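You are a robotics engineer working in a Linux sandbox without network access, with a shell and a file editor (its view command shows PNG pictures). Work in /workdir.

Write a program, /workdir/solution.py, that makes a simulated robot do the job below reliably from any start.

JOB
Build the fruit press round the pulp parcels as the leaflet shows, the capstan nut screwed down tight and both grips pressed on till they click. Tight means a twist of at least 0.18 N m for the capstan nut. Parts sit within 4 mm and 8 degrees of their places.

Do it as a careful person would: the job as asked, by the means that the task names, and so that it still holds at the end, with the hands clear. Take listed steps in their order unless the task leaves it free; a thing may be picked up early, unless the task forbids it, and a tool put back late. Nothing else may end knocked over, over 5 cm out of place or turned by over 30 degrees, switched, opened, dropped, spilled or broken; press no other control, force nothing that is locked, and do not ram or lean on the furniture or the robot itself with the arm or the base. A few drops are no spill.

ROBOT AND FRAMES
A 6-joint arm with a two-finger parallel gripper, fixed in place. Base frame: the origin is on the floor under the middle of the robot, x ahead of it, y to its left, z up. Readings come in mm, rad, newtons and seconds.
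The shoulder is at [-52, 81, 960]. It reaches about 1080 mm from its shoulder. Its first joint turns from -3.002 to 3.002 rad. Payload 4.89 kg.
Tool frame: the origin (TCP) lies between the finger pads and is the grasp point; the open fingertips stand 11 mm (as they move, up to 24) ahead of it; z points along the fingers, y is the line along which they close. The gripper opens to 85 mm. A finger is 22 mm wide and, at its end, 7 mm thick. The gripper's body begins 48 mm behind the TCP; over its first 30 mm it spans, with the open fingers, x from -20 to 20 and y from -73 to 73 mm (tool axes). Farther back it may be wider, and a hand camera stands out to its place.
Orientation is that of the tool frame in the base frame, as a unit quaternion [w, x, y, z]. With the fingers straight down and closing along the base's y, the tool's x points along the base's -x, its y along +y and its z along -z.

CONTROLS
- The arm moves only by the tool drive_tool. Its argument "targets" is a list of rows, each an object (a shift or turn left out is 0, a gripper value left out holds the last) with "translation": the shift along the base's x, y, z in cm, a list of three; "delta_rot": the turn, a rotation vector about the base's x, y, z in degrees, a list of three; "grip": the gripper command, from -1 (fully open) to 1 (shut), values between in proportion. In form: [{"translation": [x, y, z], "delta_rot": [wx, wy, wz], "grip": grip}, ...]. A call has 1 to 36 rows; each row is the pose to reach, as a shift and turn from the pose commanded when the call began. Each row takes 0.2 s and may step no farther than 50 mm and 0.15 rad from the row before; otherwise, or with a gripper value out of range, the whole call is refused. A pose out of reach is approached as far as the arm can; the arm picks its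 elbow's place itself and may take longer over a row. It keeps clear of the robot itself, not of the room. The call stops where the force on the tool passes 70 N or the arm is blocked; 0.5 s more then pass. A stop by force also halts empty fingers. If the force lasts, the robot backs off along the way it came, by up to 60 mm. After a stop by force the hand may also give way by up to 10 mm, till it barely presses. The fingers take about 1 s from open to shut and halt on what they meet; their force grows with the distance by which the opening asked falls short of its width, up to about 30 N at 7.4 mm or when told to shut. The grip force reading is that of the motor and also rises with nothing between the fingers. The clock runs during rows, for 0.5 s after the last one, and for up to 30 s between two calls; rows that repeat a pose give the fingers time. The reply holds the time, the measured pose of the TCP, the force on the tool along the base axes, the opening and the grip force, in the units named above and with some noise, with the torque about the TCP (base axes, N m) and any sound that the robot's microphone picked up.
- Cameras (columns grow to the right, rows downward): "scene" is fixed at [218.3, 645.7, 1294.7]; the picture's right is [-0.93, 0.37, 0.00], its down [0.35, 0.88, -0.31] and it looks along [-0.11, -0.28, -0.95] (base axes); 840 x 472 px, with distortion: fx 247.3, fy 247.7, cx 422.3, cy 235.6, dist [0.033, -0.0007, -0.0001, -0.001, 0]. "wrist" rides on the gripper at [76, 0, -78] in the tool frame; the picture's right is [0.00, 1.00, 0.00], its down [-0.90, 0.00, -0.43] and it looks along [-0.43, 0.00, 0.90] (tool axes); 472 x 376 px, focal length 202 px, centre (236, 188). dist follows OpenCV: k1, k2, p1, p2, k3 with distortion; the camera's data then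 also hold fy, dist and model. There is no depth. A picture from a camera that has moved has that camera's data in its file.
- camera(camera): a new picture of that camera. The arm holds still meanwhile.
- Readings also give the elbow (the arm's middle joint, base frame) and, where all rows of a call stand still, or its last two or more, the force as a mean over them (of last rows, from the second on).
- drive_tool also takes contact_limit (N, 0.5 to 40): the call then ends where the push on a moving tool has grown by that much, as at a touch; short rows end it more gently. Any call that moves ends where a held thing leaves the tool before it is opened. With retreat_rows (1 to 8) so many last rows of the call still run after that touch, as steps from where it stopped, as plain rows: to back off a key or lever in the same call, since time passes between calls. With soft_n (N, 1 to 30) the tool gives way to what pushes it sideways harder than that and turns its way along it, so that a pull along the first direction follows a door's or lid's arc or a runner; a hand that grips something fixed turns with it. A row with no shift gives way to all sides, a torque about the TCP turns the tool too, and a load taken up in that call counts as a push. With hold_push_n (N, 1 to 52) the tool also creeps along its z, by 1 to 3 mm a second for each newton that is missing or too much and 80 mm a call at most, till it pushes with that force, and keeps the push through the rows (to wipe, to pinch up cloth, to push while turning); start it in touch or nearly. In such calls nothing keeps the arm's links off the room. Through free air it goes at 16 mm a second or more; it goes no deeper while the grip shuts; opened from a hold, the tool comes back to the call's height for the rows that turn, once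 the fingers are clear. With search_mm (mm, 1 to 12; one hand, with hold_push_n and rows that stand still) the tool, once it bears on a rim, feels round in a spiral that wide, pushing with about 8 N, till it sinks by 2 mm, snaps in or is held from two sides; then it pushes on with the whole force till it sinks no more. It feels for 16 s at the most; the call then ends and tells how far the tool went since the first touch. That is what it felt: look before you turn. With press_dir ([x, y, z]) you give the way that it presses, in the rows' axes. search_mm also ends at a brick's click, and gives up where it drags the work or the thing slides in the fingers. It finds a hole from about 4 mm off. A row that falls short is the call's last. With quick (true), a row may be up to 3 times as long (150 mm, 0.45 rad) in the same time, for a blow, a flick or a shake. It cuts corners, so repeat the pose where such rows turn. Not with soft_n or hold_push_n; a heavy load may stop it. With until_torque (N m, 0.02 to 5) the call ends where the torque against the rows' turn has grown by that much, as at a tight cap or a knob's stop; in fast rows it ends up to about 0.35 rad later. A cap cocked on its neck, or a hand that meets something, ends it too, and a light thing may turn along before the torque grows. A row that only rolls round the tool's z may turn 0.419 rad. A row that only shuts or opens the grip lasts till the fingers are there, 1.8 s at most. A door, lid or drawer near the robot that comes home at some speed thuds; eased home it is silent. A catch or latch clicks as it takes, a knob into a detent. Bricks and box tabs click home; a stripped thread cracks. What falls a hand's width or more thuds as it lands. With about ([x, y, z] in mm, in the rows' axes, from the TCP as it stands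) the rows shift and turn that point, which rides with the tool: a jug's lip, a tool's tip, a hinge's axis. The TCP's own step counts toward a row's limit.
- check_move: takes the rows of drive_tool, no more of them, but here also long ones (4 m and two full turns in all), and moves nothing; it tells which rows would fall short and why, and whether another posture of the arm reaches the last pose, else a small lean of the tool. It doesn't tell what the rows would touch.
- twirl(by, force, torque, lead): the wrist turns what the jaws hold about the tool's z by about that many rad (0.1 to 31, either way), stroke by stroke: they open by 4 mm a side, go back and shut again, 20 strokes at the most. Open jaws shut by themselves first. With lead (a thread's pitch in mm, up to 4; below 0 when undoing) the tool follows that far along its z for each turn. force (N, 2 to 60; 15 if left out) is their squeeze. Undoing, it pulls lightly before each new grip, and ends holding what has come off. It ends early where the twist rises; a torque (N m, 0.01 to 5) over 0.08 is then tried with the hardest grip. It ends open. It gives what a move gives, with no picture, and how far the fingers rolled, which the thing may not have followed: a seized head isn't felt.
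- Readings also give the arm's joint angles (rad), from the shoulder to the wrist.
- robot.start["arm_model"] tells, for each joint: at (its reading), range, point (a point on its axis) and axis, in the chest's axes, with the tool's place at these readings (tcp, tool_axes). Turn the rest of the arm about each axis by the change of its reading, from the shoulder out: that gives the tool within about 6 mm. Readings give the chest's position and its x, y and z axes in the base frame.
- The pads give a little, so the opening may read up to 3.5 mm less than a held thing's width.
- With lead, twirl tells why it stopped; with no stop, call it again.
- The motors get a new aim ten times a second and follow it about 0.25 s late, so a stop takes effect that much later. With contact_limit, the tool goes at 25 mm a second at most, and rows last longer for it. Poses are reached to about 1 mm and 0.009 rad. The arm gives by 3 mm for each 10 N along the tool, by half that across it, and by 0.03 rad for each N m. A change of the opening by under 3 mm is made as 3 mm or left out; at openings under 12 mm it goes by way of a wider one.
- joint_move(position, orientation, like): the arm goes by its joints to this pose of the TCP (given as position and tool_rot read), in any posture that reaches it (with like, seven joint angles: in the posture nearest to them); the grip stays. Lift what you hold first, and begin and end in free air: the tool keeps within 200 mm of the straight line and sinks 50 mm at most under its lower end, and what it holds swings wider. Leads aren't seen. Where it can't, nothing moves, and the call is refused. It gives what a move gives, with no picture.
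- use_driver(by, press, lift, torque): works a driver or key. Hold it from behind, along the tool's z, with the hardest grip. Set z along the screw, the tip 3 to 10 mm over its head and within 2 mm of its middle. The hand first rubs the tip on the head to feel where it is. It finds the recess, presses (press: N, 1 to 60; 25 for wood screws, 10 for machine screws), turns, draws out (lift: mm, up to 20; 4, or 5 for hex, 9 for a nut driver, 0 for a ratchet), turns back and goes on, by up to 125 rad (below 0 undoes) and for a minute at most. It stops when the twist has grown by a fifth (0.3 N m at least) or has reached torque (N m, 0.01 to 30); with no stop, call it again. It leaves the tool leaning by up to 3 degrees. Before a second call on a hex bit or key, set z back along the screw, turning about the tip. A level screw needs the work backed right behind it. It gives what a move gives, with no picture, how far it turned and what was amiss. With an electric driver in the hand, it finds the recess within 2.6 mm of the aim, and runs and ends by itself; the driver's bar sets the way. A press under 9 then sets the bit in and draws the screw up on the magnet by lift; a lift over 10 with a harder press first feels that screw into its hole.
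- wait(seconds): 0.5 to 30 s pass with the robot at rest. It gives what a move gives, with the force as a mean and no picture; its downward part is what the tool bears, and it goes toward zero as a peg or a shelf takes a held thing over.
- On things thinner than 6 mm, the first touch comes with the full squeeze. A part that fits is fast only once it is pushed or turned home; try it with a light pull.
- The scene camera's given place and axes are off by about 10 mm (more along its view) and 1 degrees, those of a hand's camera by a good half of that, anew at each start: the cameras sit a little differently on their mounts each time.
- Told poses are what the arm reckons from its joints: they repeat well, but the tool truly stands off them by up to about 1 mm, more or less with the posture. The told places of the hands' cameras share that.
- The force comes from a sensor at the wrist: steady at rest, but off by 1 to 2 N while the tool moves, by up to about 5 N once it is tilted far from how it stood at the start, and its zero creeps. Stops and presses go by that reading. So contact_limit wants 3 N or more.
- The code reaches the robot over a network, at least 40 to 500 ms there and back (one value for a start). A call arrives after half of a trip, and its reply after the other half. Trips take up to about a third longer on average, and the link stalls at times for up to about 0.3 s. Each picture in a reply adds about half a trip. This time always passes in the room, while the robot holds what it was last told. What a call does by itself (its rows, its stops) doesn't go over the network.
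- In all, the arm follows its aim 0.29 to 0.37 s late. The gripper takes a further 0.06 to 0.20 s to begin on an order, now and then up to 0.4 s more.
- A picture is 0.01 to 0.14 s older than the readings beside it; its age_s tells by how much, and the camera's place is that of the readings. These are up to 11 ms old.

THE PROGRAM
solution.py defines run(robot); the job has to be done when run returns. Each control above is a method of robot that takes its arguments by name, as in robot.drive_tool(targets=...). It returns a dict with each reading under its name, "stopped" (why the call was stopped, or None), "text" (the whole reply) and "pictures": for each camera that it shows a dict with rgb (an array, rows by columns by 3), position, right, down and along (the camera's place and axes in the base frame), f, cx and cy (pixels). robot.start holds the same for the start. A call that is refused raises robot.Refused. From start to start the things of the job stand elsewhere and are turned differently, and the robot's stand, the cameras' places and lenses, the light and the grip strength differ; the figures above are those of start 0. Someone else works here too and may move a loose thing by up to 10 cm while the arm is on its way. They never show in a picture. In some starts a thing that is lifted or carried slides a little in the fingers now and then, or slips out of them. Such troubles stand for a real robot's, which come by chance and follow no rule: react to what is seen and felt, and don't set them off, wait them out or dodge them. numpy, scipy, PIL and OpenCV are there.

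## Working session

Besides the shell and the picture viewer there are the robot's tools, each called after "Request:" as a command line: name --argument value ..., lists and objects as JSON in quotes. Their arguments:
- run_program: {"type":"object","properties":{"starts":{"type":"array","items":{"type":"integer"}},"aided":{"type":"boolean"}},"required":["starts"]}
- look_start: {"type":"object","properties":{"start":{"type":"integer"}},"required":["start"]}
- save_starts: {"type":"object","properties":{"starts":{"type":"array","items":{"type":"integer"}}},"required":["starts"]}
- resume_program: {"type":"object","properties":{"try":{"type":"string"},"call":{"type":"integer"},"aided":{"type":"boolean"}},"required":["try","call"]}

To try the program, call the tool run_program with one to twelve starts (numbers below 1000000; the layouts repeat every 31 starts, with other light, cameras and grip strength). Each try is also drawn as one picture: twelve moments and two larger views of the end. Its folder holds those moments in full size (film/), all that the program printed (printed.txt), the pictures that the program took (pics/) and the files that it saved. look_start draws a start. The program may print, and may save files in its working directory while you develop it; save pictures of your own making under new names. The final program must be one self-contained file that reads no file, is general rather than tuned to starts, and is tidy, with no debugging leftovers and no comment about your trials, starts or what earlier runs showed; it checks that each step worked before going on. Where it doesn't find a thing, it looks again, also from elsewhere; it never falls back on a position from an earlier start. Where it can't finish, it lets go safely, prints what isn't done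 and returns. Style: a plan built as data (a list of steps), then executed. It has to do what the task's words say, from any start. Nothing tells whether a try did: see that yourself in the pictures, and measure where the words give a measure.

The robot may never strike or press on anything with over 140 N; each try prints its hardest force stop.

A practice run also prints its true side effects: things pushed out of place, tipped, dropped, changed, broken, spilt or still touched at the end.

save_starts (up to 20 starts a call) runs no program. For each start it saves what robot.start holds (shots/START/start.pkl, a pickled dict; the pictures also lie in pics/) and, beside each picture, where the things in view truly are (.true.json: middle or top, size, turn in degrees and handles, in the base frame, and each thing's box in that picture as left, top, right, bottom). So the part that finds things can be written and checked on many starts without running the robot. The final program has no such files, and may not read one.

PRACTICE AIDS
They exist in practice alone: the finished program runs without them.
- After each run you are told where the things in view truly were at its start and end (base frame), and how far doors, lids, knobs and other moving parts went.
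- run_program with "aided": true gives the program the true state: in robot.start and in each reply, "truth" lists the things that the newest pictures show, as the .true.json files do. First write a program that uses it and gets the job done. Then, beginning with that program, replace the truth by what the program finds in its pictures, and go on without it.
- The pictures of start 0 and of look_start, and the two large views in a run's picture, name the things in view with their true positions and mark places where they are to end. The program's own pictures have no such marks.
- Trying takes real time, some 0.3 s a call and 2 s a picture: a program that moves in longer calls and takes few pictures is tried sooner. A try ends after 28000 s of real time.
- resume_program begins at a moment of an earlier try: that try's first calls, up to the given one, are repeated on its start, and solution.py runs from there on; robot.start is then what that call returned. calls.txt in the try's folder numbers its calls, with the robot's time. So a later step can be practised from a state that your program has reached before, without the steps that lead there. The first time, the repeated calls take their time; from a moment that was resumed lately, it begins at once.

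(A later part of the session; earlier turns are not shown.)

Request:
run_program --starts '[34,35,37,38,41,42,45,47]' --aided false

```text
start 34: the program ran to its end; ended at 998 s after 411 calls; force stops 0; side effects: none; picture: runs/038_start34/film.png
truly, at the start (base frame, mm): fruit press pan middle [672.0, -460.0, 846.0], turned -135.0 degrees; drain disc middle [696.0, -205.0, 758.0], turned -159.0 degrees; pulp parcel middle [866.0, -347.0, 769.0], turned -8.0 degrees; basket half middle [856.0, -97.0, 782.0], turned 68.0 degrees; locking staple middle [295.0, -637.0, 769.0], turned -150.0 degrees; pressing board middle [476.0, -559.0, 757.0], turned -142.0 degrees; pressing block middle [543.0, -349.0, 752.0], turned -5.0 degrees; pulp parcel middle [1078.0, -340.0, 769.0], turned 133.0 degrees; basket half middle [976.0, -182.0, 782.0], turned -140.0 degrees; locking staple middle [260.0, -657.0, 769.0], turned -150.0 degrees; pressing board middle [405.0, -495.0, 757.0], turned 54.0 degrees; pressing block middle [756.0, -622.0, 752.0], turned 150.0 degrees; pressure plate middle [568.0, -605.0, 749.0], turned 38.0 degrees; capstan nut middle [409.0, -706.0, 754.0], turned 23.0 degrees; wooden grip middle [324.0, -563.0, 752.0], turned -122.0 degrees; wooden grip middle [291.0, -742.0, 752.0], turned 88.0 degrees
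truly, at the end (base frame, mm): fruit press pan middle [672.0, -460.0, 846.0], turned -135.0 degrees; drain disc middle [682.0, -469.0, 813.0], turned 176.0 degrees; pulp parcel middle [653.0, -447.0, 828.0], turned 48.0 degrees; basket half middle [657.0, -444.0, 837.0], turned 45.0 degrees; locking staple middle [742.0, -411.0, 872.0], turned -135.0 degrees; pressing board middle [476.0, -559.0, 757.0], turned -142.0 degrees; pressing block middle [543.0, -349.0, 752.0], turned -5.0 degrees; pulp parcel middle [709.0, -491.0, 828.0], turned -132.0 degrees; basket half middle [709.0, -496.0, 837.0], turned -135.0 degrees; pressing board middle [405.0, -495.0, 757.0], turned 54.0 degrees; pressing block middle [756.0, -622.0, 752.0], turned 150.0 degrees; pressure plate middle [568.0, -605.0, 749.0], turned 38.0 degrees; capstan nut middle [409.0, -706.0, 754.0], turned 23.0 degrees; wooden grip middle [324.0, -563.0, 752.0], turned -122.0 degrees; wooden grip middle [291.0, -742.0, 752.0], turned 88.0 degrees; leaflet middle [828.0, -782.0, 873.0], turned -140.0 degrees
Stopped: there is no way to take hold of the staple
Not done: second locking staple; first pressing board; second pressing board; first pressing block; second pressing block; pressure plate; capstan nut screwed down tight; first grip pressed on; second grip pressed on; check that the nut is still tight

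start 35: the program ran to its end; ended at 1664 s after 694 calls; force stops 0; side effects: press nut was dropped, not set down; press basket1 was dropped, not set down; picture: runs/038_start35/film.png
truly, at the start (base frame, mm): fruit press pan middle [563.0, 409.0, 846.0], turned -42.0 degrees; drain disc middle [350.0, 455.0, 758.0], turned 45.0 degrees; pulp parcel middle [416.0, 551.0, 769.0], turned -38.0 degrees; basket half middle [176.0, 664.0, 782.0], turned 152.0 degrees; locking staple middle [722.0, 63.0, 769.0], turned -46.0 degrees; pressing board middle [620.0, 189.0, 757.0], turned -50.0 degrees; pressing block middle [899.0, 172.0, 752.0], turned -22.0 degrees; pulp parcel middle [489.0, 666.0, 769.0], turned -155.0 degrees; basket half middle [370.0, 775.0, 782.0], turned -179.0 degrees; locking staple middle [750.0, 34.0, 769.0], turned -46.0 degrees; pressing board middle [702.0, 232.0, 757.0], turned -45.0 degrees; pressing block middle [774.0, 309.0, 752.0], turned -24.0 degrees; pressure plate middle [955.0, 295.0, 749.0], turned -32.0 degrees; capstan nut middle [803.0, 198.0, 754.0], turned -129.0 degrees; wooden grip middle [584.0, 117.0, 752.0], turned -74.0 degrees; wooden grip middle [489.0, 239.0, 752.0], turned -147.0 degrees
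truly, at the end (base frame, mm): fruit press pan middle [563.0, 409.0, 846.0], turned -42.0 degrees; drain disc middle [572.0, 421.0, 813.0], turned 33.0 degrees; pulp parcel middle [546.0, 393.0, 828.0], turned 140.0 degrees; basket half middle [595.0, 449.0, 837.0], turned -40.0 degrees; locking staple middle [507.0, 476.0, 871.0], turned -47.0 degrees; pressing board middle [551.0, 399.0, 874.0], turned 137.0 degrees; pressing block middle [554.0, 438.0, 899.0], turned -42.0 degrees; basket half middle [548.0, 391.0, 840.0], turned -40.0 degrees; locking staple middle [634.0, 368.0, 871.0], turned 136.0 degrees; pressing board middle [591.0, 444.0, 874.0], turned -42.0 degrees; pressing block middle [588.0, 405.0, 899.0], turned -127.0 degrees; pressure plate middle [574.0, 420.0, 920.0], turned -72.0 degrees; capstan nut middle [573.0, 420.0, 943.0], turned 96.0 degrees; wooden grip middle [578.0, 365.0, 961.0], turned -129.0 degrees; wooden grip middle [567.0, 475.0, 961.0], turned 68.0 degrees; leaflet middle [787.0, 674.0, 873.0], turned -35.0 degrees
The press is built.

start 37: the program ran to its end; ended at 1194 s after 464 calls; force stops 0; side effects: none; picture: runs/038_start37/film.png
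truly, at the start (base frame, mm): fruit press pan middle [641.0, -373.0, 846.0], turned -141.0 degrees; drain disc middle [667.0, -118.0, 758.0], turned -130.0 degrees; pulp parcel middle [748.0, -220.0, 769.0], turned -139.0 degrees; basket half middle [887.0, 87.0, 782.0], turned -117.0 degrees; locking staple middle [277.0, -552.0, 769.0], turned -133.0 degrees; pressing board middle [396.0, -396.0, 757.0], turned -135.0 degrees; pressing block middle [382.0, -611.0, 752.0], turned -133.0 degrees; pulp parcel middle [891.0, -239.0, 769.0], turned -139.0 degrees; basket half middle [1010.0, -91.0, 782.0], turned 95.0 degrees; locking staple middle [250.0, -582.0, 769.0], turned -133.0 degrees; pressing board middle [509.0, -557.0, 757.0], turned -158.0 degrees; pressing block middle [565.0, -644.0, 752.0], turned 158.0 degrees; pressure plate middle [514.0, -760.0, 749.0], turned 160.0 degrees; capstan nut middle [172.0, -636.0, 754.0], turned -54.0 degrees; wooden grip middle [545.0, -224.0, 752.0], turned 166.0 degrees; wooden grip middle [359.0, -497.0, 752.0], turned 179.0 degrees
truly, at the end (base frame, mm): fruit press pan middle [641.0, -373.0, 846.0], turned -141.0 degrees; drain disc middle [651.0, -383.0, 813.0], turned -146.0 degrees; pulp parcel middle [673.0, -412.0, 828.0], turned -140.0 degrees; basket half middle [674.0, -411.0, 837.0], turned -140.0 degrees; locking staple middle [277.0, -552.0, 769.0], turned -133.0 degrees; pressing board middle [396.0, -396.0, 757.0], turned -135.0 degrees; pressing block middle [382.0, -611.0, 752.0], turned -133.0 degrees; pulp parcel middle [628.0, -355.0, 828.0], turned 38.0 degrees; basket half middle [628.0, -355.0, 837.0], turned 37.0 degrees; locking staple middle [251.0, -580.0, 769.0], turned -133.0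 degrees; pressing board middle [509.0, -557.0, 757.0], turned -158.0 degrees; pressing block middle [565.0, -644.0, 752.0], turned 158.0 degrees; pressure plate middle [514.0, -760.0, 749.0], turned 160.0 degrees; capstan nut middle [172.0, -636.0, 754.0], turned -54.0 degrees; wooden grip middle [545.0, -224.0, 752.0], turned 166.0 degrees; wooden grip middle [359.0, -497.0, 752.0], turned 179.0 degrees
Stopped: a staple was not found
Not done: first locking staple; second locking staple; first pressing board; second pressing board; first pressing block; second pressing block; pressure plate; capstan nut screwed down tight; first grip pressed on; second grip pressed on; check that the nut is still tight

start 38: the program ran to its end; ended at 917 s after 394 calls; force stops 0; side effects: none; picture: runs/038_start38/film.png
truly, at the start (base frame, mm): fruit press pan middle [755.0, -283.0, 846.0], turned 40.0 degrees; drain disc middle [727.0, -6.0, 758.0], turned -113.0 degrees; pulp parcel middle [822.0, -114.0, 769.0], turned -25.0 degrees; basket half middle [924.0, 179.0, 782.0], turned 55.0 degrees; locking staple middle [286.0, -401.0, 769.0], turned -121.0 degrees; pressing board middle [590.0, -182.0, 757.0], turned 37.0 degrees; pressing block middle [584.0, -394.0, 752.0], turned 62.0 degrees; pulp parcel middle [982.0, -143.0, 769.0], turned 27.0 degrees; basket half middle [1000.0, 53.0, 782.0], turned -132.0 degrees; locking staple middle [265.0, -436.0, 769.0], turned -121.0 degrees; pressing board middle [440.0, -244.0, 757.0], turned -127.0 degrees; pressing block middle [631.0, -536.0, 752.0], turned 98.0 degrees; pressure plate middle [533.0, -626.0, 749.0], turned -58.0 degrees; capstan nut middle [395.0, -511.0, 754.0],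 turned 64.0 degrees; wooden grip middle [489.0, -302.0, 752.0], turned 159.0 degrees; wooden grip middle [704.0, -454.0, 752.0], turned -80.0 degrees
truly, at the end (base frame, mm): fruit press pan middle [755.0, -283.0, 846.0], turned 40.0 degrees; drain disc middle [745.0, -272.0, 813.0], turned -163.0 degrees; pulp parcel middle [722.0, -245.0, 828.0], turned 39.0 degrees; basket half middle [721.0, -244.0, 837.0], turned 41.0 degrees; pressing board middle [590.0, -182.0, 757.0], turned 37.0 degrees; pressing block middle [584.0, -394.0, 752.0], turned 62.0 degrees; pulp parcel middle [768.0, -297.0, 828.0], turned -142.0 degrees; basket half middle [768.0, -299.0, 837.0], turned -140.0 degrees; pressing board middle [440.0, -244.0, 757.0], turned -127.0 degrees; pressing block middle [631.0, -536.0, 752.0], turned 98.0 degrees; pressure plate middle [533.0, -626.0, 749.0], turned -58.0 degrees; capstan nut middle [395.0, -511.0, 754.0], turned 64.0 degrees; wooden grip middle [489.0, -302.0, 752.0], turned 159.0 degrees; wooden grip middle [704.0, -454.0, 752.0], turned -80.0 degrees; leaflet middle [933.0, -488.0, 873.0], turned -134.0 degrees
Stopped: a staple was not found
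Not done: first locking staple; second locking staple; first pressing board; second pressing board; first pressing block; second pressing block; pressure plate; capstan nut screwed down tight; first grip pressed on; second grip pressed on; check that the nut is still tight

start 41: the program ran to its end; ended at 1520 s after 644 calls; force stops 0; side effects: none; picture: runs/038_start41/film.png
truly, at the start (base frame, mm): fruit press pan middle [689.0, 243.0, 846.0], turned 179.0 degrees; drain disc middle [669.0, 450.0, 758.0], turned -88.0 degrees; pulp parcel middle [866.0, 257.0, 769.0], turned 118.0 degrees; basket half middle [605.0, 642.0, 782.0], turned -94.0 degrees; locking staple middle [617.0, -164.0, 769.0], turned -100.0 degrees; pressing board middle [583.0, 9.0, 757.0], turned 128.0 degrees; pressing block middle [864.0, 164.0, 752.0], turned -93.0 degrees; pulp parcel middle [842.0, 505.0, 769.0], turned -23.0 degrees; basket half middle [808.0, 670.0, 782.0], turned 80.0 degrees; locking staple middle [611.0, -204.0, 769.0], turned -100.0 degrees; pressing board middle [687.0, 53.0, 757.0], turned -87.0 degrees; pressing block middle [821.0, 58.0, 752.0], turned -19.0 degrees; pressure plate middle [811.0, -90.0, 749.0], turned 110.0 degrees; capstan nut middle [725.0, -115.0, 754.0], turned -90.0 degrees; wooden grip middle [703.0, -256.0, 752.0], turned 125.0 degrees; wooden grip middle [577.0, -97.0, 752.0], turned 82.0 degrees
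truly, at the end (base frame, mm): fruit press pan middle [689.0, 243.0, 846.0], turned 179.0 degrees; drain disc middle [689.0, 228.0, 813.0], turned -105.0 degrees; basket half middle [689.0, 193.0, 837.0], turned 180.0 degrees; locking staple middle [771.0, 228.0, 872.0], turned -176.0 degrees; pressing board middle [688.0, 199.0, 874.0], turned 180.0 degrees; pressing block middle [665.0, 229.0, 899.0], turned -1.0 degrees; basket half middle [688.0, 265.0, 837.0], turned -1.0 degrees; locking staple middle [603.0, 228.0, 900.0], turned 4.0 degrees; pressing board middle [689.0, 258.0, 874.0], turned -1.0 degrees; pressing block middle [713.0, 228.0, 899.0], turned -114.0 degrees; pressure plate middle [690.0, 228.0, 920.0], turned 140.0 degrees; capstan nut middle [689.0, 228.0, 943.0], turned -45.0 degrees; wooden grip middle [728.0, 189.0, 961.0], turned -156.0 degrees; wooden grip middle [650.0, 267.0, 961.0], turned -156.0 degrees
The press is built.

start 42: the program ran to its end; ended at 1133 s after 473 calls; force stops 0; side effects: none; picture: runs/038_start42/film.png
truly, at the start (base frame, mm): fruit press pan middle [850.0, 100.0, 846.0], turned -90.0 degrees; drain disc middle [745.0, 280.0, 758.0], turned 172.0 degrees; pulp parcel middle [856.0, 303.0, 769.0], turned -97.0 degrees; basket half middle [733.0, 489.0, 782.0], turned -77.0 degrees; locking staple middle [703.0, -198.0, 769.0], turned -117.0 degrees; pressing board middle [700.0, -86.0, 757.0], turned 85.0 degrees; pressing block middle [675.0, 20.0, 752.0], turned -106.0 degrees; pulp parcel middle [945.0, 315.0, 769.0], turned 84.0 degrees; basket half middle [1007.0, 520.0, 782.0], turned 27.0 degrees; locking staple middle [685.0, -234.0, 769.0], turned -117.0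 degrees; pressing board middle [873.0, -116.0, 757.0], turned -102.0 degrees; pressing block middle [840.0, -268.0, 752.0], turned -23.0 degrees; pressure plate middle [992.0, -160.0, 749.0], turned 66.0 degrees; capstan nut middle [748.0, -388.0, 754.0], turned 179.0 degrees; wooden grip middle [674.0, -326.0, 752.0], turned -66.0 degrees; wooden grip middle [814.0, -473.0, 752.0], turned -130.0 degrees
truly, at the end (base frame, mm): fruit press pan middle [850.0, 100.0, 846.0], turned -90.0 degrees; drain disc middle [865.0, 99.0, 813.0], turned 118.0 degrees; basket half middle [901.0, 97.0, 837.0], turned -91.0 degrees; locking staple middle [866.0, 181.0, 872.0], turned -88.0 degrees; pressing board middle [836.0, 97.0, 874.0], turned 90.0 degrees; pressing block middle [867.0, 73.0, 899.0], turned -91.0 degrees; pulp parcel middle [831.0, 99.0, 828.0], turned 90.0 degrees; basket half middle [830.0, 98.0, 837.0], turned 90.0 degrees; locking staple middle [864.0, 16.0, 872.0], turned 91.0 degrees; pressing board middle [895.0, 96.0, 874.0], turned -91.0 degrees; pressing block middle [867.0, 121.0, 899.0], turned 167.0 degrees; pressure plate middle [866.0, 99.0, 920.0], turned 156.0 degrees; capstan nut middle [865.0, 100.0, 943.0], turned 51.0 degrees; wooden grip middle [900.0, 142.0, 961.0], turned -145.0 degrees; wooden grip middle [830.0, 58.0, 961.0], turned -167.0 degrees; leaflet middle [1186.0, 176.0, 873.0], turned -110.0 degrees
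The press is built.

start 45: the program ran to its end; ended at 1085 s after 424 calls; force stops 0; side effects: press board0 on the floor; picture: runs/038_start45/film.png
truly, at the start (base frame, mm): fruit press pan middle [791.0, 193.0, 846.0], turned -85.0 degrees; drain disc middle [842.0, 404.0, 758.0], turned 91.0 degrees; pulp parcel middle [696.0, 383.0, 769.0], turned 174.0 degrees; basket half middle [684.0, 596.0, 782.0], turned 82.0 degrees; locking staple middle [782.0, -139.0, 769.0], turned -115.0 degrees; pressing board middle [614.0, 101.0, 757.0], turned -92.0 degrees; pressing block middle [834.0, -48.0, 752.0], turned 166.0 degrees; pulp parcel middle [950.0, 580.0, 769.0], turned 69.0 degrees; basket half middle [838.0, 580.0, 782.0], turned -104.0 degrees; locking staple middle [765.0, -175.0, 769.0], turned -115.0 degrees; pressing board middle [1014.0, -119.0, 757.0], turned -173.0 degrees; pressing block middle [985.0, -43.0, 752.0], turned -82.0 degrees; pressure plate middle [671.0, -360.0, 749.0], turned -41.0 degrees; capstan nut middle [723.0, 10.0, 754.0], turned -33.0 degrees; wooden grip middle [684.0, -184.0, 752.0], turned -97.0 degrees; wooden grip middle [769.0, -280.0, 752.0], turned 159.0 degrees
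truly, at the end (base frame, mm): fruit press pan middle [791.0, 193.0, 846.0], turned -85.0 degrees; drain disc middle [806.0, 195.0, 813.0], turned 176.0 degrees; pulp parcel middle [843.0, 197.0, 828.0], turned -83.0 degrees; basket half middle [770.0, 192.0, 837.0], turned 96.0 degrees; locking staple middle [798.0, 279.0, 872.0], turned 95.0 degrees; pressing board middle [614.0, -69.0, 17.0], turned 52.0 degrees; pressing block middle [832.0, -54.0, 752.0], turned 165.0 degrees; pulp parcel middle [769.0, 193.0, 828.0], turned -84.0 degrees; basket half middle [842.0, 199.0, 837.0], turned -85.0 degrees; locking staple middle [813.0, 112.0, 872.0], turned -84.0 degrees; pressing board middle [843.0, 57.0, 778.0], turned -79.0 degrees; pressing block middle [985.0, -43.0, 752.0], turned -82.0 degrees; pressure plate middle [671.0, -360.0, 749.0], turned -41.0 degrees; capstan nut middle [735.0, -62.0, 754.0], turned -33.0 degrees; wooden grip middle [684.0, -184.0, 752.0], turned -97.0 degrees; wooden grip middle [769.0, -280.0, 752.0], turned 159.0 degrees
Stopped: a board was not found
Not done: first pressing board; second pressing board; first pressing block; second pressing block; pressure plate; capstan nut screwed down tight; first grip pressed on; second grip pressed on; check that the nut is still tight

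start 47: the program ran to its end; ended at 853 s after 348 calls; force stops 0; side effects: none; picture: runs/038_start47/film.png
truly, at the start (base frame, mm): fruit press pan middle [700.0, 150.0, 846.0], turned -90.0 degrees; drain disc middle [541.0, 391.0, 758.0], turned 37.0 degrees; pulp parcel middle [805.0, 336.0, 769.0], turned -172.0 degrees; basket half middle [530.0, 613.0, 782.0], turned -88.0 degrees; locking staple middle [561.0, -141.0, 769.0], turned -83.0 degrees; pressing board middle [762.0, -23.0, 757.0], turned -92.0 degrees; pressing block middle [887.0, 88.0, 752.0], turned 148.0 degrees; pulp parcel middle [829.0, 525.0, 769.0], turned -75.0 degrees; basket half middle [686.0, 505.0, 782.0], turned 97.0 degrees; locking staple middle [565.0, -181.0, 769.0], turned -83.0 degrees; pressing board middle [794.0, -238.0, 757.0], turned -174.0 degrees; pressing block middle [653.0, -107.0, 752.0], turned 138.0 degrees; pressure plate middle [666.0, -318.0, 749.0], turned 77.0 degrees; capstan nut middle [855.0, -41.0, 754.0], turned 102.0 degrees; wooden grip middle [542.0, -338.0, 752.0], turned 156.0 degrees; wooden grip middle [647.0, 6.0, 752.0], turned -159.0 degrees
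truly, at the end (base frame, mm): fruit press pan middle [700.0, 150.0, 846.0], turned -90.0 degrees; pulp parcel middle [680.0, 147.0, 828.0], turned 89.0 degrees; basket half middle [751.0, 150.0, 837.0], turned -89.0 degrees; locking staple middle [561.0, -141.0, 769.0], turned -83.0 degrees; pressing board middle [762.0, -23.0, 757.0], turned -92.0 degrees; pressing block middle [887.0, 88.0, 752.0], turned 148.0 degrees; pulp parcel middle [751.0, 147.0, 828.0], turned -88.0 degrees; basket half middle [678.0, 150.0, 837.0], turned 90.0 degrees; locking staple middle [714.0, 232.0, 872.0], turned 91.0 degrees; pressing board middle [794.0, -238.0, 757.0], turned -174.0 degrees; pressing block middle [653.0, -107.0, 752.0], turned 138.0 degrees; pressure plate middle [666.0, -318.0, 749.0], turned 77.0 degrees; capstan nut middle [855.0, -41.0, 754.0], turned 102.0 degrees; wooden grip middle [542.0, -338.0, 752.0], turned 156.0 degrees; wooden grip middle [647.0, 6.0, 752.0], turned -159.0 degrees; staple block middle [563.0, -161.0, 750.0], turned -83.0 degrees
Stopped: a staple was not found
Not done: second locking staple; first pressing board; second pressing board; first pressing block; second pressing block; pressure plate; capstan nut screwed down tight; first grip pressed on; second grip pressed on; check that the nut is still tight
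```

```bash
cd /workdir; for s in 34 37 38 47; do echo "== $s"; grep -E 'DROP|!!!!!|left the tool|fallen|heard: (thud|crack)|leant| -> \[' runs/038_start$s/log.txt | grep -v "test drop" | cut -c1-150 | tail -32; done
```

```text
== 34
[73 143s] move parcel lean 0 cost 19.2 tilt 42 cam low w 62 back [0. 0. 0.] -> [ 717. -228.  740.] tilt 44 lean 3 at [1077. -340.  769.] r 1073 cpu 2.
[93 184s] fallen parcel score 1.10 lean 0 bottom 0.0 at [ 717. -229.  768.] up [ 0. -0.  1.] cpu 0
[101 207s] DROP parcel row 23/47 bottom 105 from axis 106
[111 219s] fallen parcel score 1.01 lean 85 bottom 0.0 at [ 722. -321.  762.] up [-0.2 -1.   0.1] cpu 3
[111 219s] move parcel lean 85 cost 16.6 tilt 16 cam low w 58 back [0. 0. 0.] -> [ 732. -232.  797.] tilt 57 lean 147 at [ 722. -321.  762.] r 736 cpu
[132 261s] fallen parcel score 1.11 lean 0 bottom 0.0 at [ 697. -227.  768.] up [-0. -0.  1.] cpu 0
[201 417s] DROP staple row 26/37 bottom 185 from axis 64
[202 418s]   drive_tool {} z 987.2 F [-0.4, 0.0, -0.1] T [0.01, -0.04, 0.01] op 61.6 0.1 mean force: [-0.28, 0.08, -0.12]|heard: thud
[211 432s] fallen staple score 0.00 lean 0 bottom 0.0 at [  0.   0. 764.] up [0. 0. 1.] cpu 5
[233 481s] fallen staple score 0.63 lean 119 bottom 12.4 at [ 710. -558.  779.] up [-0.9 -0.1 -0.5] cpu 3
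[239 499s] fallen staple score 0.73 lean 107 bottom 0.0 at [ 689. -546.  762.] up [-0.8  0.5 -0.3] cpu 10
[245 522s] fallen staple score 0.00 lean 0 bottom 0.0 at [  0.   0. 764.] up [0. 0. 1.] cpu 2
[262 560s] !!!!! Setback there is no way to take hold of the staple
[270 578s] fallen staple score 0.80 lean 57 bottom 5.0 at [ 685. -553.  768.] up [ 0.8 -0.3  0.5] cpu 5
[277 601s] fallen staple score 0.00 lean 0 bottom 0.0 at [  0.   0. 764.] up [0. 0. 1.] cpu 10
[299 654s] fallen staple score 0.66 lean 75 bottom 0.0 at [ 688. -552.  758.] up [ 0.9 -0.3  0.3] cpu 8
[306 680s] fallen staple score 0.41 lean 76 bottom 0.0 at [ 688. -551.  758.] up [ 0.9 -0.2  0.2] cpu 10
[306 680s] !!!!! Setback there is no way to take hold of the staple
[314 718s] fallen staple score 0.00 lean 0 bottom 0.0 at [  0.   0. 764.] up [0. 0. 1.] cpu 10
[336 771s] fallen staple score 0.49 lean 67 bottom 20.4 at [ 678. -560.  781.] up [ 0.9 -0.1  0.4] cpu 7
[342 794s] fallen staple score 0.80 lean 124 bottom 0.0 at [ 711. -542.  765.] up [ 0.6 -0.6 -0.6] cpu 11
[342 794s] !!!!! Setback there is no way to take hold of the staple
[350 827s] fallen staple score 0.00 lean 0 bottom 0.0 at [  0.   0. 764.] up [0. 0. 1.] cpu 0
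[372 870s] fallen staple score 0.00 lean 0 bottom 0.0 at [  0.   0. 764.] up [0. 0. 1.] cpu 6
[378 886s] fallen staple score 0.00 lean 0 bottom 0.0 at [  0.   0. 764.] up [0. 0. 1.] cpu 8
[384 908s] fallen staple score 0.00 lean 0 bottom 0.0 at [  0.   0. 764.] up [0. 0. 1.] cpu 2
[390 923s] fallen staple score 0.00 lean 0 bottom 0.0 at [  0.   0. 764.] up [0. 0. 1.] cpu 3
[396 940s] fallen staple score 0.00 lean 0 bottom 0.0 at [  0.   0. 764.] up [0. 0. 1.] cpu 3
[402 956s] fallen staple score 0.77 lean 80 bottom 6.7 at [ 693. -550.  761.] up [-0.8  0.6  0.2] cpu 7
[409 981s] fallen staple score 0.64 lean 166 bottom 8.6 at [ 711. -559.  776.] up [ 0.2 -0.  -1. ] cpu 10
[409 981s] !!!!! Trouble there is no way to take hold of the staple
== 37
[46 107s]   drive_tool {} z 1003.7 F [-1.2, -1.5, -0.8] T [0.05, -0.17, 0.22] op 49.6 0.0 mean force: [-1.57, -1.41, -0.96]|heard: thud
[55 124s] fallen disc score 1.16 lean 0 bottom 68.4 at [ 671. -297.  826.] up [-0. -0.  1.] cpu 3
[100 225s]   drive_tool {} z [825.6, -278.7, 822.0] F [-0.1, 0.5, 0.7] T [-0.06, 0.02, -0.02] op 0.0 21.3 stopped in row 7: the held thing left the to
[100 225s] !!!!! Setback the arm was stopped: stopped in row 7: the held thing left the tool; the commanded pose is now the measured one
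[109 244s] fallen parcel score 1.06 lean 0 bottom 0.0 at [ 868. -254.  769.] up [-0. -0.  1.] cpu 0
[137 312s] DROP half row 25/31 bottom 230 from axis 80
[147 332s] fallen half score 0.99 lean 0 bottom 0.0 at [ 943. -358.  782.] up [0. 0. 1.] cpu 4
[153 348s] fallen half score 1.00 lean 0 bottom 0.0 at [ 942. -359.  782.] up [-0. -0.  1.] cpu 7
[236 552s] !!!!! Setback the half does not go into its place
[249 581s] fallen half score 0.98 lean 0 bottom 0.0 at [ 942. -356.  782.] up [ 0. -0.  1.] cpu 3
[291 697s] !!!!! Setback the half does not stay in its place
[299 714s] fallen half score 0.95 lean 177 bottom 55.3 at [ 676. -411.  840.] up [ 0. -0. -1.] cpu 18
[299 714s] move half lean 177 cost 30.5 tilt 26 cam low w 10 back [0. 0. 0.] -> [ 777. -168.  786.] tilt 52 lean 101 at [ 676. -411.  840.] r 741 cpu 
[319 783s] fallen half score 1.13 lean 90 bottom 0.0 at [ 753. -132.  774.] up [-0.1 -1.   0. ] cpu 8
[319 783s] move half lean 90 cost 14.4 tilt 25 cam low w 10 back [0. 0. 0.] -> [ 755. -129.  745.] tilt 59 lean 8 at [ 753. -132.  774.] r 705 cpu 10.
[340 841s] fallen half score 1.11 lean 0 bottom 0.0 at [ 747. -130.  782.] up [0. 0. 1.] cpu 3
[364 896s]   drive_tool {'contact_limit': 18.0} z [251.8, -580.4, 828.2] F [0.8, 0.2, -0.1] T [-0.04, 0.13, -0.01] op 1.5 1.2 stopped in row 5: the he
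[364 896s] !!!!! Setback the staple did not come up with the hand
[373 914s] fallen staple score 0.00 lean 0 bottom 0.0 at [  0.   0. 765.] up [0. 0. 1.] cpu 0
[396 971s] fallen staple score 0.00 lean 0 bottom 0.0 at [  0.   0. 765.] up [0. 0. 1.] cpu 2
[402 988s] fallen staple score 0.38 lean 154 bottom 135.7 at [ 262. -835.  902.] up [ 0.2  0.4 -0.9] cpu 2
[408 1004s] fallen staple score 0.03 lean 96 bottom 198.8 at [ 323. -889.  957.] up [-0.8 -0.6 -0.1] cpu 5
[414 1025s] fallen staple score 0.33 lean 94 bottom 101.8 at [ 426. -841.  860.] up [ 0.9  0.5 -0.1] cpu 6
[420 1042s] fallen staple score 0.17 lean 35 bottom 149.9 at [ 437. -890.  914.] up [-0.2  0.5  0.8] cpu 11
[426 1067s] fallen staple score 0.00 lean 0 bottom 0.0 at [  0.   0. 765.] up [0. 0. 1.] cpu 0
[432 1083s] fallen staple score 0.00 lean 0 bottom 0.0 at [  0.   0. 765.] up [0. 0. 1.] cpu 7
[438 1104s] fallen staple score 0.48 lean 64 bottom 81.8 at [ 309. -508.  836.] up [-0.2 -0.9  0.4] cpu 8
[444 1130s] fallen staple score 0.00 lean 0 bottom 0.0 at [  0.   0. 765.] up [0. 0. 1.] cpu 6
[450 1151s] fallen staple score 0.00 lean 0 bottom 0.0 at [  0.   0. 765.] up [0. 0. 1.] cpu 2
[456 1169s] fallen staple score 0.00 lean 0 bottom 0.0 at [  0.   0. 765.] up [0. 0. 1.] cpu 5
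[462 1189s] fallen staple score 0.00 lean 0 bottom 0.0 at [  0.   0. 765.] up [0. 0. 1.] cpu 2
[462 1189s] !!!!! Trouble a staple was not found
== 38
[144 289s] fallen parcel score 1.07 lean 0 bottom 0.0 at [750. -26. 769.] up [-0. -0.  1.] cpu 0
[150 307s]   drive_tool {'contact_limit': 18.0} z [744.7, -55.3, 824.6] F [0.3, -0.9, -0.9] T [0.17, 0.01, 0.05] op 0.0 33.4 stopped in row 5: the hel
[150 307s] !!!!! Setback the parcel did not come up with the hand
[159 323s] fallen parcel score 1.11 lean 4 bottom 0.0 at [751. -29. 772.] up [-0.   0.1  1. ] cpu 0
[204 417s] DROP half row 19/26 bottom 230 from axis 106
[205 418s]   drive_tool {} z 1067.1 F [0.9, -0.3, 0.8] T [0.03, 0.13, 0.07] op 35.3 0.2 mean force: [1.25, -0.1, 0.58]|heard: thud, thud
[214 433s] fallen half score 0.33 lean 81 bottom 2.7 at [ 950. -222.  782.] up [-0.2 -1.   0.2] cpu 12
[220 455s] fallen half score 1.15 lean 90 bottom 0.0 at [ 968. -252.  776.] up [ 0.3 -0.9  0. ] cpu 12
[220 455s] move half lean 90 cost 14.7 tilt 41 cam low w 10 back [ 7. 29. 34.] -> [781. -28. 744.] tilt 58 lean 8 at [ 968. -252.  776.] r 942 cpu 1.6
[229 490s]   drive_tool {} z [760.1, -41.6, 810.1] F [1.6, -0.8, 0.6] T [0.1, 0.18, 0.12] op 0.0 29.5 stopped in row 15: the held thing left the tool;
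[229 490s] !!!!! Setback the arm was stopped: stopped in row 15: the held thing left the tool; the commanded pose is now the measured one
[238 508s] fallen half score 1.24 lean 90 bottom 0.0 at [888. -91. 774.] up [ 0.1 -1.  -0. ] cpu 8
[238 508s] move half lean 90 cost 13.9 tilt 34 cam high w 10 back [11. 23. 37.] -> [783. -21. 749.] tilt 55 lean 10 at [888. -91. 774.] r 833 cpu 2.2
[260 562s] fallen half score 1.11 lean 0 bottom 0.0 at [777. -24. 782.] up [-0. -0.  1.] cpu 3
[266 576s]   drive_tool {'contact_limit': 18.0} z [804.9, -30.3, 861.9] F [1.1, 0.0, -0.8] T [0.09, 0.12, 0.11] op 0.0 29.0 stopped in row 5: the held
[266 576s] !!!!! Setback the half did not come up with the hand
[275 593s] fallen half score 1.09 lean 0 bottom 0.0 at [796. -21. 782.] up [-0. -0.  1.] cpu 4
[301 650s]   drive_tool {} z [333.8, -438.9, 847.0] F [-0.3, -0.2, -0.5] T [-0.02, 0.0, 0.0] op 0.0 32.6 stopped in row 5: the held thing left the too
[301 650s] !!!!! Setback the arm was stopped: stopped in row 5: the held thing left the tool; the commanded pose is now the measured one
[310 664s] fallen staple score 0.00 lean 0 bottom 0.0 at [  0.   0. 765.] up [0. 0. 1.] cpu 0
[332 712s] fallen staple score 0.34 lean 134 bottom 103.0 at [ 661. -668.  868.] up [-0.3 -0.6 -0.7] cpu 2
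[338 725s] fallen staple score 0.12 lean 91 bottom 178.7 at [ 596. -754.  924.] up [-0.1 -1.  -0. ] cpu 12
[344 750s] fallen staple score 0.35 lean 75 bottom 102.2 at [ 618. -651.  857.] up [-0.6 -0.8  0.3] cpu 4
[350 767s] fallen staple score 0.00 lean 0 bottom 0.0 at [  0.   0. 765.] up [0. 0. 1.] cpu 5
[356 785s] fallen staple score 0.00 lean 0 bottom 0.0 at [  0.   0. 765.] up [0. 0. 1.] cpu 4
[362 803s] fallen staple score 0.43 lean 83 bottom 188.1 at [ 633. -474.  939.] up [-0.5 -0.9  0.1] cpu 8
[368 828s] fallen staple score 0.00 lean 0 bottom 0.0 at [  0.   0. 765.] up [0. 0. 1.] cpu 10
[374 853s] fallen staple score 0.00 lean 0 bottom 0.0 at [  0.   0. 765.] up [0. 0. 1.] cpu 5
[380 870s] fallen staple score 0.00 lean 0 bottom 0.0 at [  0.   0. 765.] up [0. 0. 1.] cpu 4
[386 887s] fallen staple score 0.19 lean 29 bottom 108.3 at [ 556. -542.  874.] up [0.3 0.4 0.9] cpu 7
[392 906s] fallen staple score 0.00 lean 0 bottom 0.0 at [  0.   0. 765.] up [0. 0. 1.] cpu 8
[392 906s] !!!!! Trouble a staple was not found
== 47
[63 134s] DROP disc row 16/20 bottom 230 from axis 71
[64 135s]   drive_tool {} z 1004.0 F [0.4, 0.7, -0.5] T [-0.08, -0.05, -0.07] op 49.7 0.0 mean force: [0.71, 0.58, -0.62]|heard: thud
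[73 150s] fallen disc score 1.00 lean 6 bottom 61.4 at [685. 200. 825.] up [0.1 0.1 1. ] cpu 4
[99 208s] DROP parcel row 11/22 bottom 145 from axis 110
[109 224s] fallen parcel score 0.82 lean 88 bottom 0.0 at [849. 197. 762.] up [ 0.2 -1.   0. ] cpu 6
[115 245s] fallen parcel score 0.93 lean 87 bottom 0.0 at [848. 197. 762.] up [ 0.2 -1.   0.1] cpu 4
[136 291s] move parcel lean 87 cost 23.7 tilt 37 cam high w 66 back [0. 0. 0.] -> [627. 333. 744.] tilt 49 lean 15 at [848. 197. 762.] r 813 cpu 6.2
[157 340s] fallen parcel score 0.88 lean 0 bottom 0.0 at [626. 331. 769.] up [-0. -0.  1.] cpu 7
[163 363s] fallen parcel score 0.84 lean 0 bottom 0.0 at [626. 331. 769.] up [-0.  0.  1.] cpu 8
[238 529s] !!!!! Setback the staple was not where it had been
[246 543s] fallen staple score 0.53 lean 147 bottom 13.3 at [ 568. -130.  776.] up [ 0.  -0.6 -0.8] cpu 9
[252 568s] fallen staple score 0.49 lean 61 bottom 26.0 at [ 571. -139.  787.] up [0.7 0.5 0.5] cpu 9
[274 625s] fallen staple score 0.38 lean 98 bottom 184.4 at [ 728. -143.  932.] up [-0.1 -1.  -0.1] cpu 7
[280 648s] fallen staple score 0.00 lean 0 bottom 0.0 at [  0.   0. 765.] up [0. 0. 1.] cpu 9
[286 671s] fallen staple score 0.00 lean 0 bottom 0.0 at [  0.   0. 765.] up [0. 0. 1.] cpu 0
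[292 685s] fallen staple score 0.26 lean 138 bottom 38.8 at [ 554. -153.  806.] up [ 0.4 -0.5 -0.7] cpu 7
[298 707s] fallen staple score 0.35 lean 65 bottom 179.5 at [835. -60. 939.] up [0.8 0.5 0.4] cpu 6
[304 728s] fallen staple score 0.00 lean 0 bottom 0.0 at [  0.   0. 765.] up [0. 0. 1.] cpu 0
[310 742s] fallen staple score 0.00 lean 0 bottom 0.0 at [  0.   0. 765.] up [0. 0. 1.] cpu 0
[316 754s] fallen staple score 0.37 lean 125 bottom 142.6 at [ 799. -164.  903.] up [ 0.2  0.8 -0.6] cpu 6
[322 777s] fallen staple score 0.00 lean 0 bottom 0.0 at [  0.   0. 765.] up [0. 0. 1.] cpu 0
[328 791s] fallen staple score 0.00 lean 0 bottom 0.0 at [  0.   0. 765.] up [0. 0. 1.] cpu 4
[334 806s] fallen staple score 0.55 lean 48 bottom 86.2 at [681.  70. 850.] up [-0.6  0.4  0.7] cpu 4
[340 826s] fallen staple score 0.00 lean 0 bottom 0.0 at [  0.   0. 765.] up [0. 0. 1.] cpu 10
[346 850s] fallen staple score 0.00 lean 0 bottom 0.0 at [  0.   0. 765.] up [0. 0. 1.] cpu 0
[346 850s] !!!!! Trouble a staple was not found
```

```bash
cd /workdir; for s in 35 41 42 45; do echo "== $s"; grep -E 'DROP|!!!!!|left the tool|fallen|heard: (thud|crack)|leant| -> \[' runs/038_start$s/log.txt | grep -v "test drop" | sed 's/ cpu.*//; s/drive_tool.*op/op/' | cut -c1-140 | head -48; done
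```

```text
== 35
[63 130s] DROP parcel row 7/20 bottom 105 from axis 142
[73 147s] fallen parcel score 1.06 lean 0 bottom 0.0 at [501. 530. 769.] up [-0.  0.  1.]
[100 204s] DROP parcel row 1/43 bottom 49 from axis 128
[110 224s] fallen parcel score 1.07 lean 0 bottom 0.0 at [475. 526. 769.] up [ 0. -0.  1.]
[136 277s] DROP half row 18/25 bottom 230 from axis 83
[137 279s]   op 35.6 0.1 mean force: [1.33, -0.58, 0.7]|heard: thud
[146 294s] fallen half score 1.07 lean 90 bottom 0.0 at [370. 393. 774.] up [ 0.1 -1.   0. ]
[152 321s] fallen half score 1.18 lean 90 bottom 0.0 at [370. 394. 774.] up [ 0.1 -1.  -0. ]
[171 370s] move half lean 90 cost 14.9 tilt 30 cam low w 10 back [0. 0. 0.] -> [352. 529. 745.] tilt 57 lean 7 at [370. 394. 774.] r 501
[192 417s] fallen half score 1.10 lean 0 bottom 0.0 at [348. 523. 782.] up [-0. -0.  1.]
[200 439s] DROP half row 23/39 bottom 145 from axis 137
[210 458s] fallen half score 1.03 lean 90 bottom 0.0 at [538. 172. 774.] up [-0.1 -1.   0. ]
[216 483s] fallen half score 0.95 lean 90 bottom 0.0 at [538. 173. 774.] up [-0.1 -1.  -0. ]
[216 483s] move half lean 90 cost 15.6 tilt 42 cam high w 10 back [  7. -29.  34.] -> [352. 529. 745.] tilt 48 lean 7 at [538. 173. 774.] r 
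[238 539s] fallen half score 0.99 lean 0 bottom 0.0 at [354. 532. 782.] up [-0.  0.  1.]
[310 717s] DROP staple row 15/26 bottom 185 from axis 112
[311 719s]   op 60.8 0.1 mean force: [0.53, -0.25, 0.21]|heard: thud
[320 732s] fallen staple score 1.09 lean 91 bottom 0.0 at [654. 270. 744.] up [ 0. -1. -0.]
[320 732s] move staple lean 91 cost 26.9 tilt 7 cam low w 35 back [0. 0. 0.] -> [426. 575. 743.] tilt 7 lean 90 at [654. 270. 744.] r 653
[326 750s]   opped in row 5: the held thing left the tool; the commanded pose is now the measured one
[326 750s] !!!!! Setback the staple did not come up with the hand
[335 766s] fallen staple score 1.10 lean 93 bottom 0.0 at [644. 297. 744.] up [ 0.  1. -0.]
[335 766s] move staple lean 93 cost 26.1 tilt 5 cam low w 35 back [0. 0. 0.] -> [426. 575. 743.] tilt 2 lean 90 at [644. 297. 744.] r 655
[355 810s] fallen staple score 1.14 lean 89 bottom 0.0 at [401. 570. 743.] up [-0.  1.  0.]
[376 864s] !!!!! Setback the board was not where it had been
[384 880s] fallen board score 1.18 lean 0 bottom 0.0 at [633. 190. 757.] up [-0. -0.  1.]
[390 898s]   opped in row 5: the held thing left the tool; the commanded pose is now the measured one
[390 898s] !!!!! Setback the board did not come up with the hand
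[399 915s] fallen board score 1.18 lean 0 bottom 0.0 at [628. 189. 757.] up [-0.  0.  1.]
[407 933s]   opped in row 7: the held thing left the tool; the commanded pose is now the measured one
[407 933s] !!!!! Setback the arm was stopped: stopped in row 7: the held thing left the tool; the commanded pose is now the measured one
[416 947s] fallen board score 1.16 lean 0 bottom 0.0 at [605. 197. 757.] up [0. 0. 1.]
[461 1039s] DROP block row 9/19 bottom 186 from axis 134
[462 1040s]   op 48.9 0.1 mean force: [0.61, -0.91, -0.39]|heard: thud
[471 1055s] fallen block score 1.11 lean 0 bottom 0.0 at [609. 204. 751.] up [0. 0. 1.]
[477 1071s] fallen block score 1.36 lean 0 bottom 0.0 at [609. 205. 751.] up [0. 0. 1.]
[541 1194s] DROP nut row 15/21 bottom 230 from axis 110
[542 1196s]   op 53.3 0.0 mean force: [0.23, -0.6, -0.29]|heard: thud
[551 1209s] fallen nut score 1.01 lean 93 bottom 0.0 at [797. 276. 755.] up [-0.  1. -0.]
[557 1228s] fallen nut score 1.00 lean 90 bottom 0.0 at [796. 276. 754.] up [0. 1. 0.]
[557 1228s] move nut lean 90 cost 17.5 tilt 32 cam high w 28 back [0. 0. 0.] -> [767. 259. 800.] tilt 61 lean 66 at [796. 276. 754.] r 786
[578 1272s] fallen nut score 1.03 lean 90 bottom 0.0 at [701. 251. 754.] up [0. 1. 0.]
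[578 1272s] move nut lean 90 cost 18.0 tilt 33 cam high w 28 back [0. 0. 0.] -> [775. 236. 800.] tilt 61 lean 66 at [701. 251. 754.] r 689
[600 1326s] fallen nut score 1.06 lean 0 bottom 0.0 at [639. 272. 754.] up [-0.  0.  1.]
[606 1342s] fallen nut score 0.95 lean 0 bottom 0.0 at [640. 272. 754.] up [0. 0. 1.]
== 41
[63 128s] DROP parcel row 12/28 bottom 90 from axis 94
[73 144s] fallen parcel score 1.00 lean 90 bottom 0.0 at [860. 211. 762.] up [-0.  1.  0.]
[73 144s] move parcel lean 0 cost 10.8 tilt 14 cam low w 41 back [0. 0. 0.] -> [780. 442. 739.] tilt 14 lean 0 at [841. 506. 768.] r 931
[105 209s] move parcel lean 90 cost 17.8 tilt 49 cam high w 58 back [0. 0. 0.] -> [632. 474. 768.] tilt 64 lean 36 at [860. 211. 762.] r 827
[121 249s]   op 85.3 0.1 heard: thud
[127 260s] fallen parcel score 1.02 lean 89 bottom 0.0 at [734. 544. 761.] up [ 0.2 -1.   0. ]
[127 260s] move parcel lean 89 cost 16.8 tilt 14 cam low w 58 back [0. 0. 0.] -> [654. 467. 797.] tilt 57 lean 147 at [734. 544. 761.] r 866
[148 304s] fallen parcel score 1.09 lean 2 bottom 0.0 at [624. 450. 769.] up [0. 0. 1.]
[193 388s]   opped in row 9: the held thing left the tool; the commanded pose is now the measured one
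[193 388s] !!!!! Setback the arm was stopped: stopped in row 9: the held thing left the tool; the commanded pose is now the measured one
[202 402s] fallen half score 1.09 lean 0 bottom 0.0 at [790. 487. 782.] up [0. 0. 1.]
[228 458s] DROP staple row 16/25 bottom 90 from axis 143
[229 460s]   op 60.9 0.0 mean force: [0.31, -0.61, -0.57]|heard: thud
[238 474s] fallen staple score 0.98 lean 180 bottom 0.0 at [736.  -1. 765.] up [-0. -0. -1.]
[255 508s] move staple lean 180 cost 28.9 tilt 34 cam low w 35 back [0. 0. 0.] -> [665. 479. 780.] tilt 7 lean 138 at [736.  -1. 765.] r 676
[275 546s] fallen staple score 1.16 lean 88 bottom 0.0 at [659. 475. 744.] up [-0.1 -1.   0. ]
[275 546s] move staple lean 88 cost 24.7 tilt 3 cam high w 35 back [0. 0. 0.] -> [650. 496. 744.] tilt 2 lean 90 at [659. 475. 744.] r 764
[281 561s]   opped in row 5: the held thing left the tool; the commanded pose is now the measured one
[281 561s] !!!!! Setback the staple did not come up with the hand
[290 576s] fallen staple score 1.18 lean 89 bottom 0.0 at [658. 474. 744.] up [-0. -1.  0.]
[290 576s] move staple lean 89 cost 25.8 tilt 3 cam high w 35 back [0. 0. 0.] -> [650. 496. 743.] tilt 1 lean 90 at [658. 474. 744.] r 763
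[310 611s] fallen staple score 1.04 lean 90 bottom 0.0 at [650. 469. 744.] up [-0. -1.  0.]
[318 630s] DROP staple row 17/25 bottom 145 from axis 102
[328 646s] fallen staple score 0.89 lean 163 bottom 64.1 at [633. 286. 829.] up [-0.  -0.3 -1. ]
[334 673s] fallen staple score 0.94 lean 163 bottom 65.5 at [633. 285. 831.] up [-0.  -0.3 -1. ]
[334 673s] !!!!! Setback there is no way to take hold of the staple
[342 719s] fallen staple score 0.87 lean 0 bottom 41.0 at [628. 291. 805.] up [-0.  0.  1.]
[348 747s] fallen staple score 0.84 lean 7 bottom 37.9 at [628. 290. 804.] up [-0.1 -0.   1. ]
[357 771s] !!!!! Setback the staple has turned too far in the fingers
[370 800s] fallen staple score 0.78 lean 175 bottom 54.0 at [632. 292. 819.] up [-0.  -0.1 -1. ]
[376 821s] fallen staple score 0.79 lean 0 bottom 26.8 at [633. 292. 791.] up [-0.  0.  1.]
[398 874s] fallen staple score 0.80 lean 28 bottom 47.4 at [635. 291. 811.] up [-0.1  0.5  0.9]
[404 899s] fallen staple score 0.67 lean 33 bottom 40.6 at [626. 286. 808.] up [-0.5 -0.   0.8]
[477 1060s] DROP block row 7/17 bottom 132 from axis 142
[478 1061s]   op 48.7 0.0 mean force: [0.56, 0.47, -0.3]|heard: thud
[487 1076s] fallen block score 1.24 lean 0 bottom 0.0 at [679.  77. 751.] up [ 0. -0.  1.]
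[493 1092s] fallen block score 1.17 lean 0 bottom 0.0 at [679.  77. 751.] up [ 0. -0.  1.]
[552 1197s]   opped in row 7: the held thing left the tool; the commanded pose is now the measured one
[552 1197s] !!!!! Setback the arm was stopped: stopped in row 7: the held thing left the tool; the commanded pose is now the measured one
[561 1214s] fallen nut score 1.02 lean 0 bottom 0.0 at [737. -71. 753.] up [0. 0. 1.]
== 42
[45 87s] DROP disc row 9/18 bottom 104 from axis 100
[55 105s] fallen disc score 0.98 lean 3 bottom 0.0 at [775. 230. 761.] up [ 0.  -0.1  1. ]
[153 302s] DROP staple row 20/31 bottom 185 from axis 64
[163 319s] fallen staple score 0.00 lean 0 bottom 0.0 at [  0.   0. 764.] up [0. 0. 1.]
[185 371s] fallen staple score 0.75 lean 25 bottom 9.5 at [ 829. -116.  775.] up [-0.2  0.3  0.9]
[191 395s] fallen staple score 0.00 lean 0 bottom 0.0 at [  0.   0. 764.] up [0. 0. 1.]
[197 412s] fallen staple score 0.68 lean 63 bottom 99.5 at [829.  25. 861.] up [ 0.9 -0.2  0.5]
[203 437s] fallen staple score 1.00 lean 26 bottom 108.2 at [834.  38. 876.] up [-0.4 -0.1  0.9]
[230 497s] DROP staple row 14/17 bottom 145 from axis 137
[231 498s]   op 60.8 0.1 mean force: [-0.77, -0.3, -1.0]|heard: thud
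[240 514s] fallen staple score 1.05 lean 180 bottom 0.0 at [937. -55. 764.] up [-0.  0. -1.]
[240 514s] move staple lean 180 cost 30.7 tilt 9 cam high w 35 back [0. 0. 0.] -> [742. 286. 777.] tilt 48 lean 123 at [937. -55. 764.] r 87
[261 570s] fallen staple score 1.23 lean 90 bottom 0.0 at [736. 269. 743.] up [-0. -1. -0.]
[342 727s] DROP block row 15/24 bottom 185 from axis 121
[343 729s]   op 48.8 0.1 mean force: [-0.02, 0.04, -1.02]|heard: thud
[352 741s] fallen block score 1.22 lean 0 bottom 0.0 at [689. -59. 751.] up [0. 0. 1.]
[358 756s] fallen block score 1.25 lean 0 bottom 0.0 at [690. -58. 751.] up [ 0. -0.  1.]
== 45
[45 101s] DROP disc row 13/17 bottom 230 from axis 62
[46 103s]   op 49.7 0.0 mean force: [-0.61, 0.67, 0.47]|heard: thud
[55 120s] fallen disc score 1.25 lean 10 bottom 57.2 at [827. 251. 824.] up [0.2 0.1 1. ]
[93 214s] move half lean 0 cost 16.7 tilt 38 cam low w 10 back [0. 0. 0.] -> [668. 337. 739.] tilt 38 lean 0 at [838. 581. 784.] r 971
[106 244s] move parcel lean 0 cost 21.1 tilt 48 cam low w 49 back [0. 0. 0.] -> [661. -72. 740.] tilt 49 lean 3 at [951. 582. 769.] r 1064
[109 251s] !!!!! Setback the parcel needs another grasp
[111 255s] move parcel lean 0 cost 20.5 tilt 43 cam low w 49 back [0. 0. 0.] -> [661. -72. 740.] tilt 44 lean 3 at [950. 582. 769.] r 1063
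[133 305s] fallen parcel score 1.14 lean 0 bottom 0.0 at [662. -72. 768.] up [0. 0. 1.]
[141 325s] DROP parcel row 13/22 bottom 105 from axis 75
[142 327s]   op 63.7 0.1 mean force: [-0.12, -0.67, -0.12]|heard: thud
[151 345s] fallen parcel score 0.61 lean 77 bottom 0.0 at [666.  80. 775.] up [ 0.7 -0.7  0.2]
[157 371s] fallen parcel score 0.57 lean 89 bottom 6.7 at [661.  82. 773.] up [ 0.6 -0.8  0. ]
[179 427s] fallen parcel score 0.60 lean 76 bottom 0.0 at [677.  80. 780.] up [-0.3  0.9  0.3]
[185 451s] fallen parcel score 0.57 lean 74 bottom 0.0 at [667.  70. 797.] up [1.  0.1 0.3]
[191 467s] fallen parcel score 0.00 lean 0 bottom 0.0 at [  0.   0. 768.] up [0. 0. 1.]
[197 482s] fallen parcel score 1.04 lean 88 bottom 0.0 at [657.  83. 762.] up [ 0.2 -1.   0. ]
[203 506s] fallen parcel score 1.03 lean 89 bottom 0.0 at [658.  83. 761.] up [ 0.2 -1.   0. ]
[203 506s] move parcel lean 89 cost 16.3 tilt 5 cam low w 58 back [0. 0. 0.] -> [646. -71. 749.] tilt 58 lean 32 at [658.  83. 761.] r 603
[224 554s] fallen parcel score 1.07 lean 0 bottom 0.0 at [639. -71. 768.] up [-0.  0.  1.]
[322 773s] DROP board row 18/25 bottom 230 from axis 73
[323 775s]   op 41.2 0.2 mean force: [-1.8, -0.01, -0.25]|heard: thud, thud
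[332 793s] fallen board score 0.59 lean 132 bottom 17.8 at [832.  49. 782.] up [ 0.2 -0.7 -0.7]
[338 823s] fallen board score 0.62 lean 131 bottom 13.5 at [832.  49. 780.] up [ 0.2 -0.7 -0.7]
[360 881s] fallen board score 1.12 lean 68 bottom 0.0 at [843.  58. 778.] up [-0.6 -0.7  0.4]
[362 892s] !!!!! Setback the board was not where it had been
[370 911s] fallen board score 0.00 lean 0 bottom 0.0 at [  0.   0. 757.] up [0. 0. 1.]
[392 963s] fallen board score 0.45 lean 0 bottom 126.2 at [774. 193. 883.] up [ 0. -0.  1.]
[398 991s] fallen board score 0.00 lean 0 bottom 0.0 at [  0.   0. 757.] up [0. 0. 1.]
[404 1009s] fallen board score 0.00 lean 0 bottom 0.0 at [  0.   0. 757.] up [0. 0. 1.]
[410 1032s] fallen board score 0.00 lean 0 bottom 0.0 at [  0.   0. 757.] up [0. 0. 1.]
[416 1054s] fallen board score 0.00 lean 0 bottom 0.0 at [  0.   0. 757.] up [0. 0. 1.]
[422 1076s] fallen board score 0.12 lean 93 bottom 140.6 at [591.  62. 944.] up [ 0.9  0.5 -0. ]
[422 1076s] !!!!! Trouble a board was not found
```

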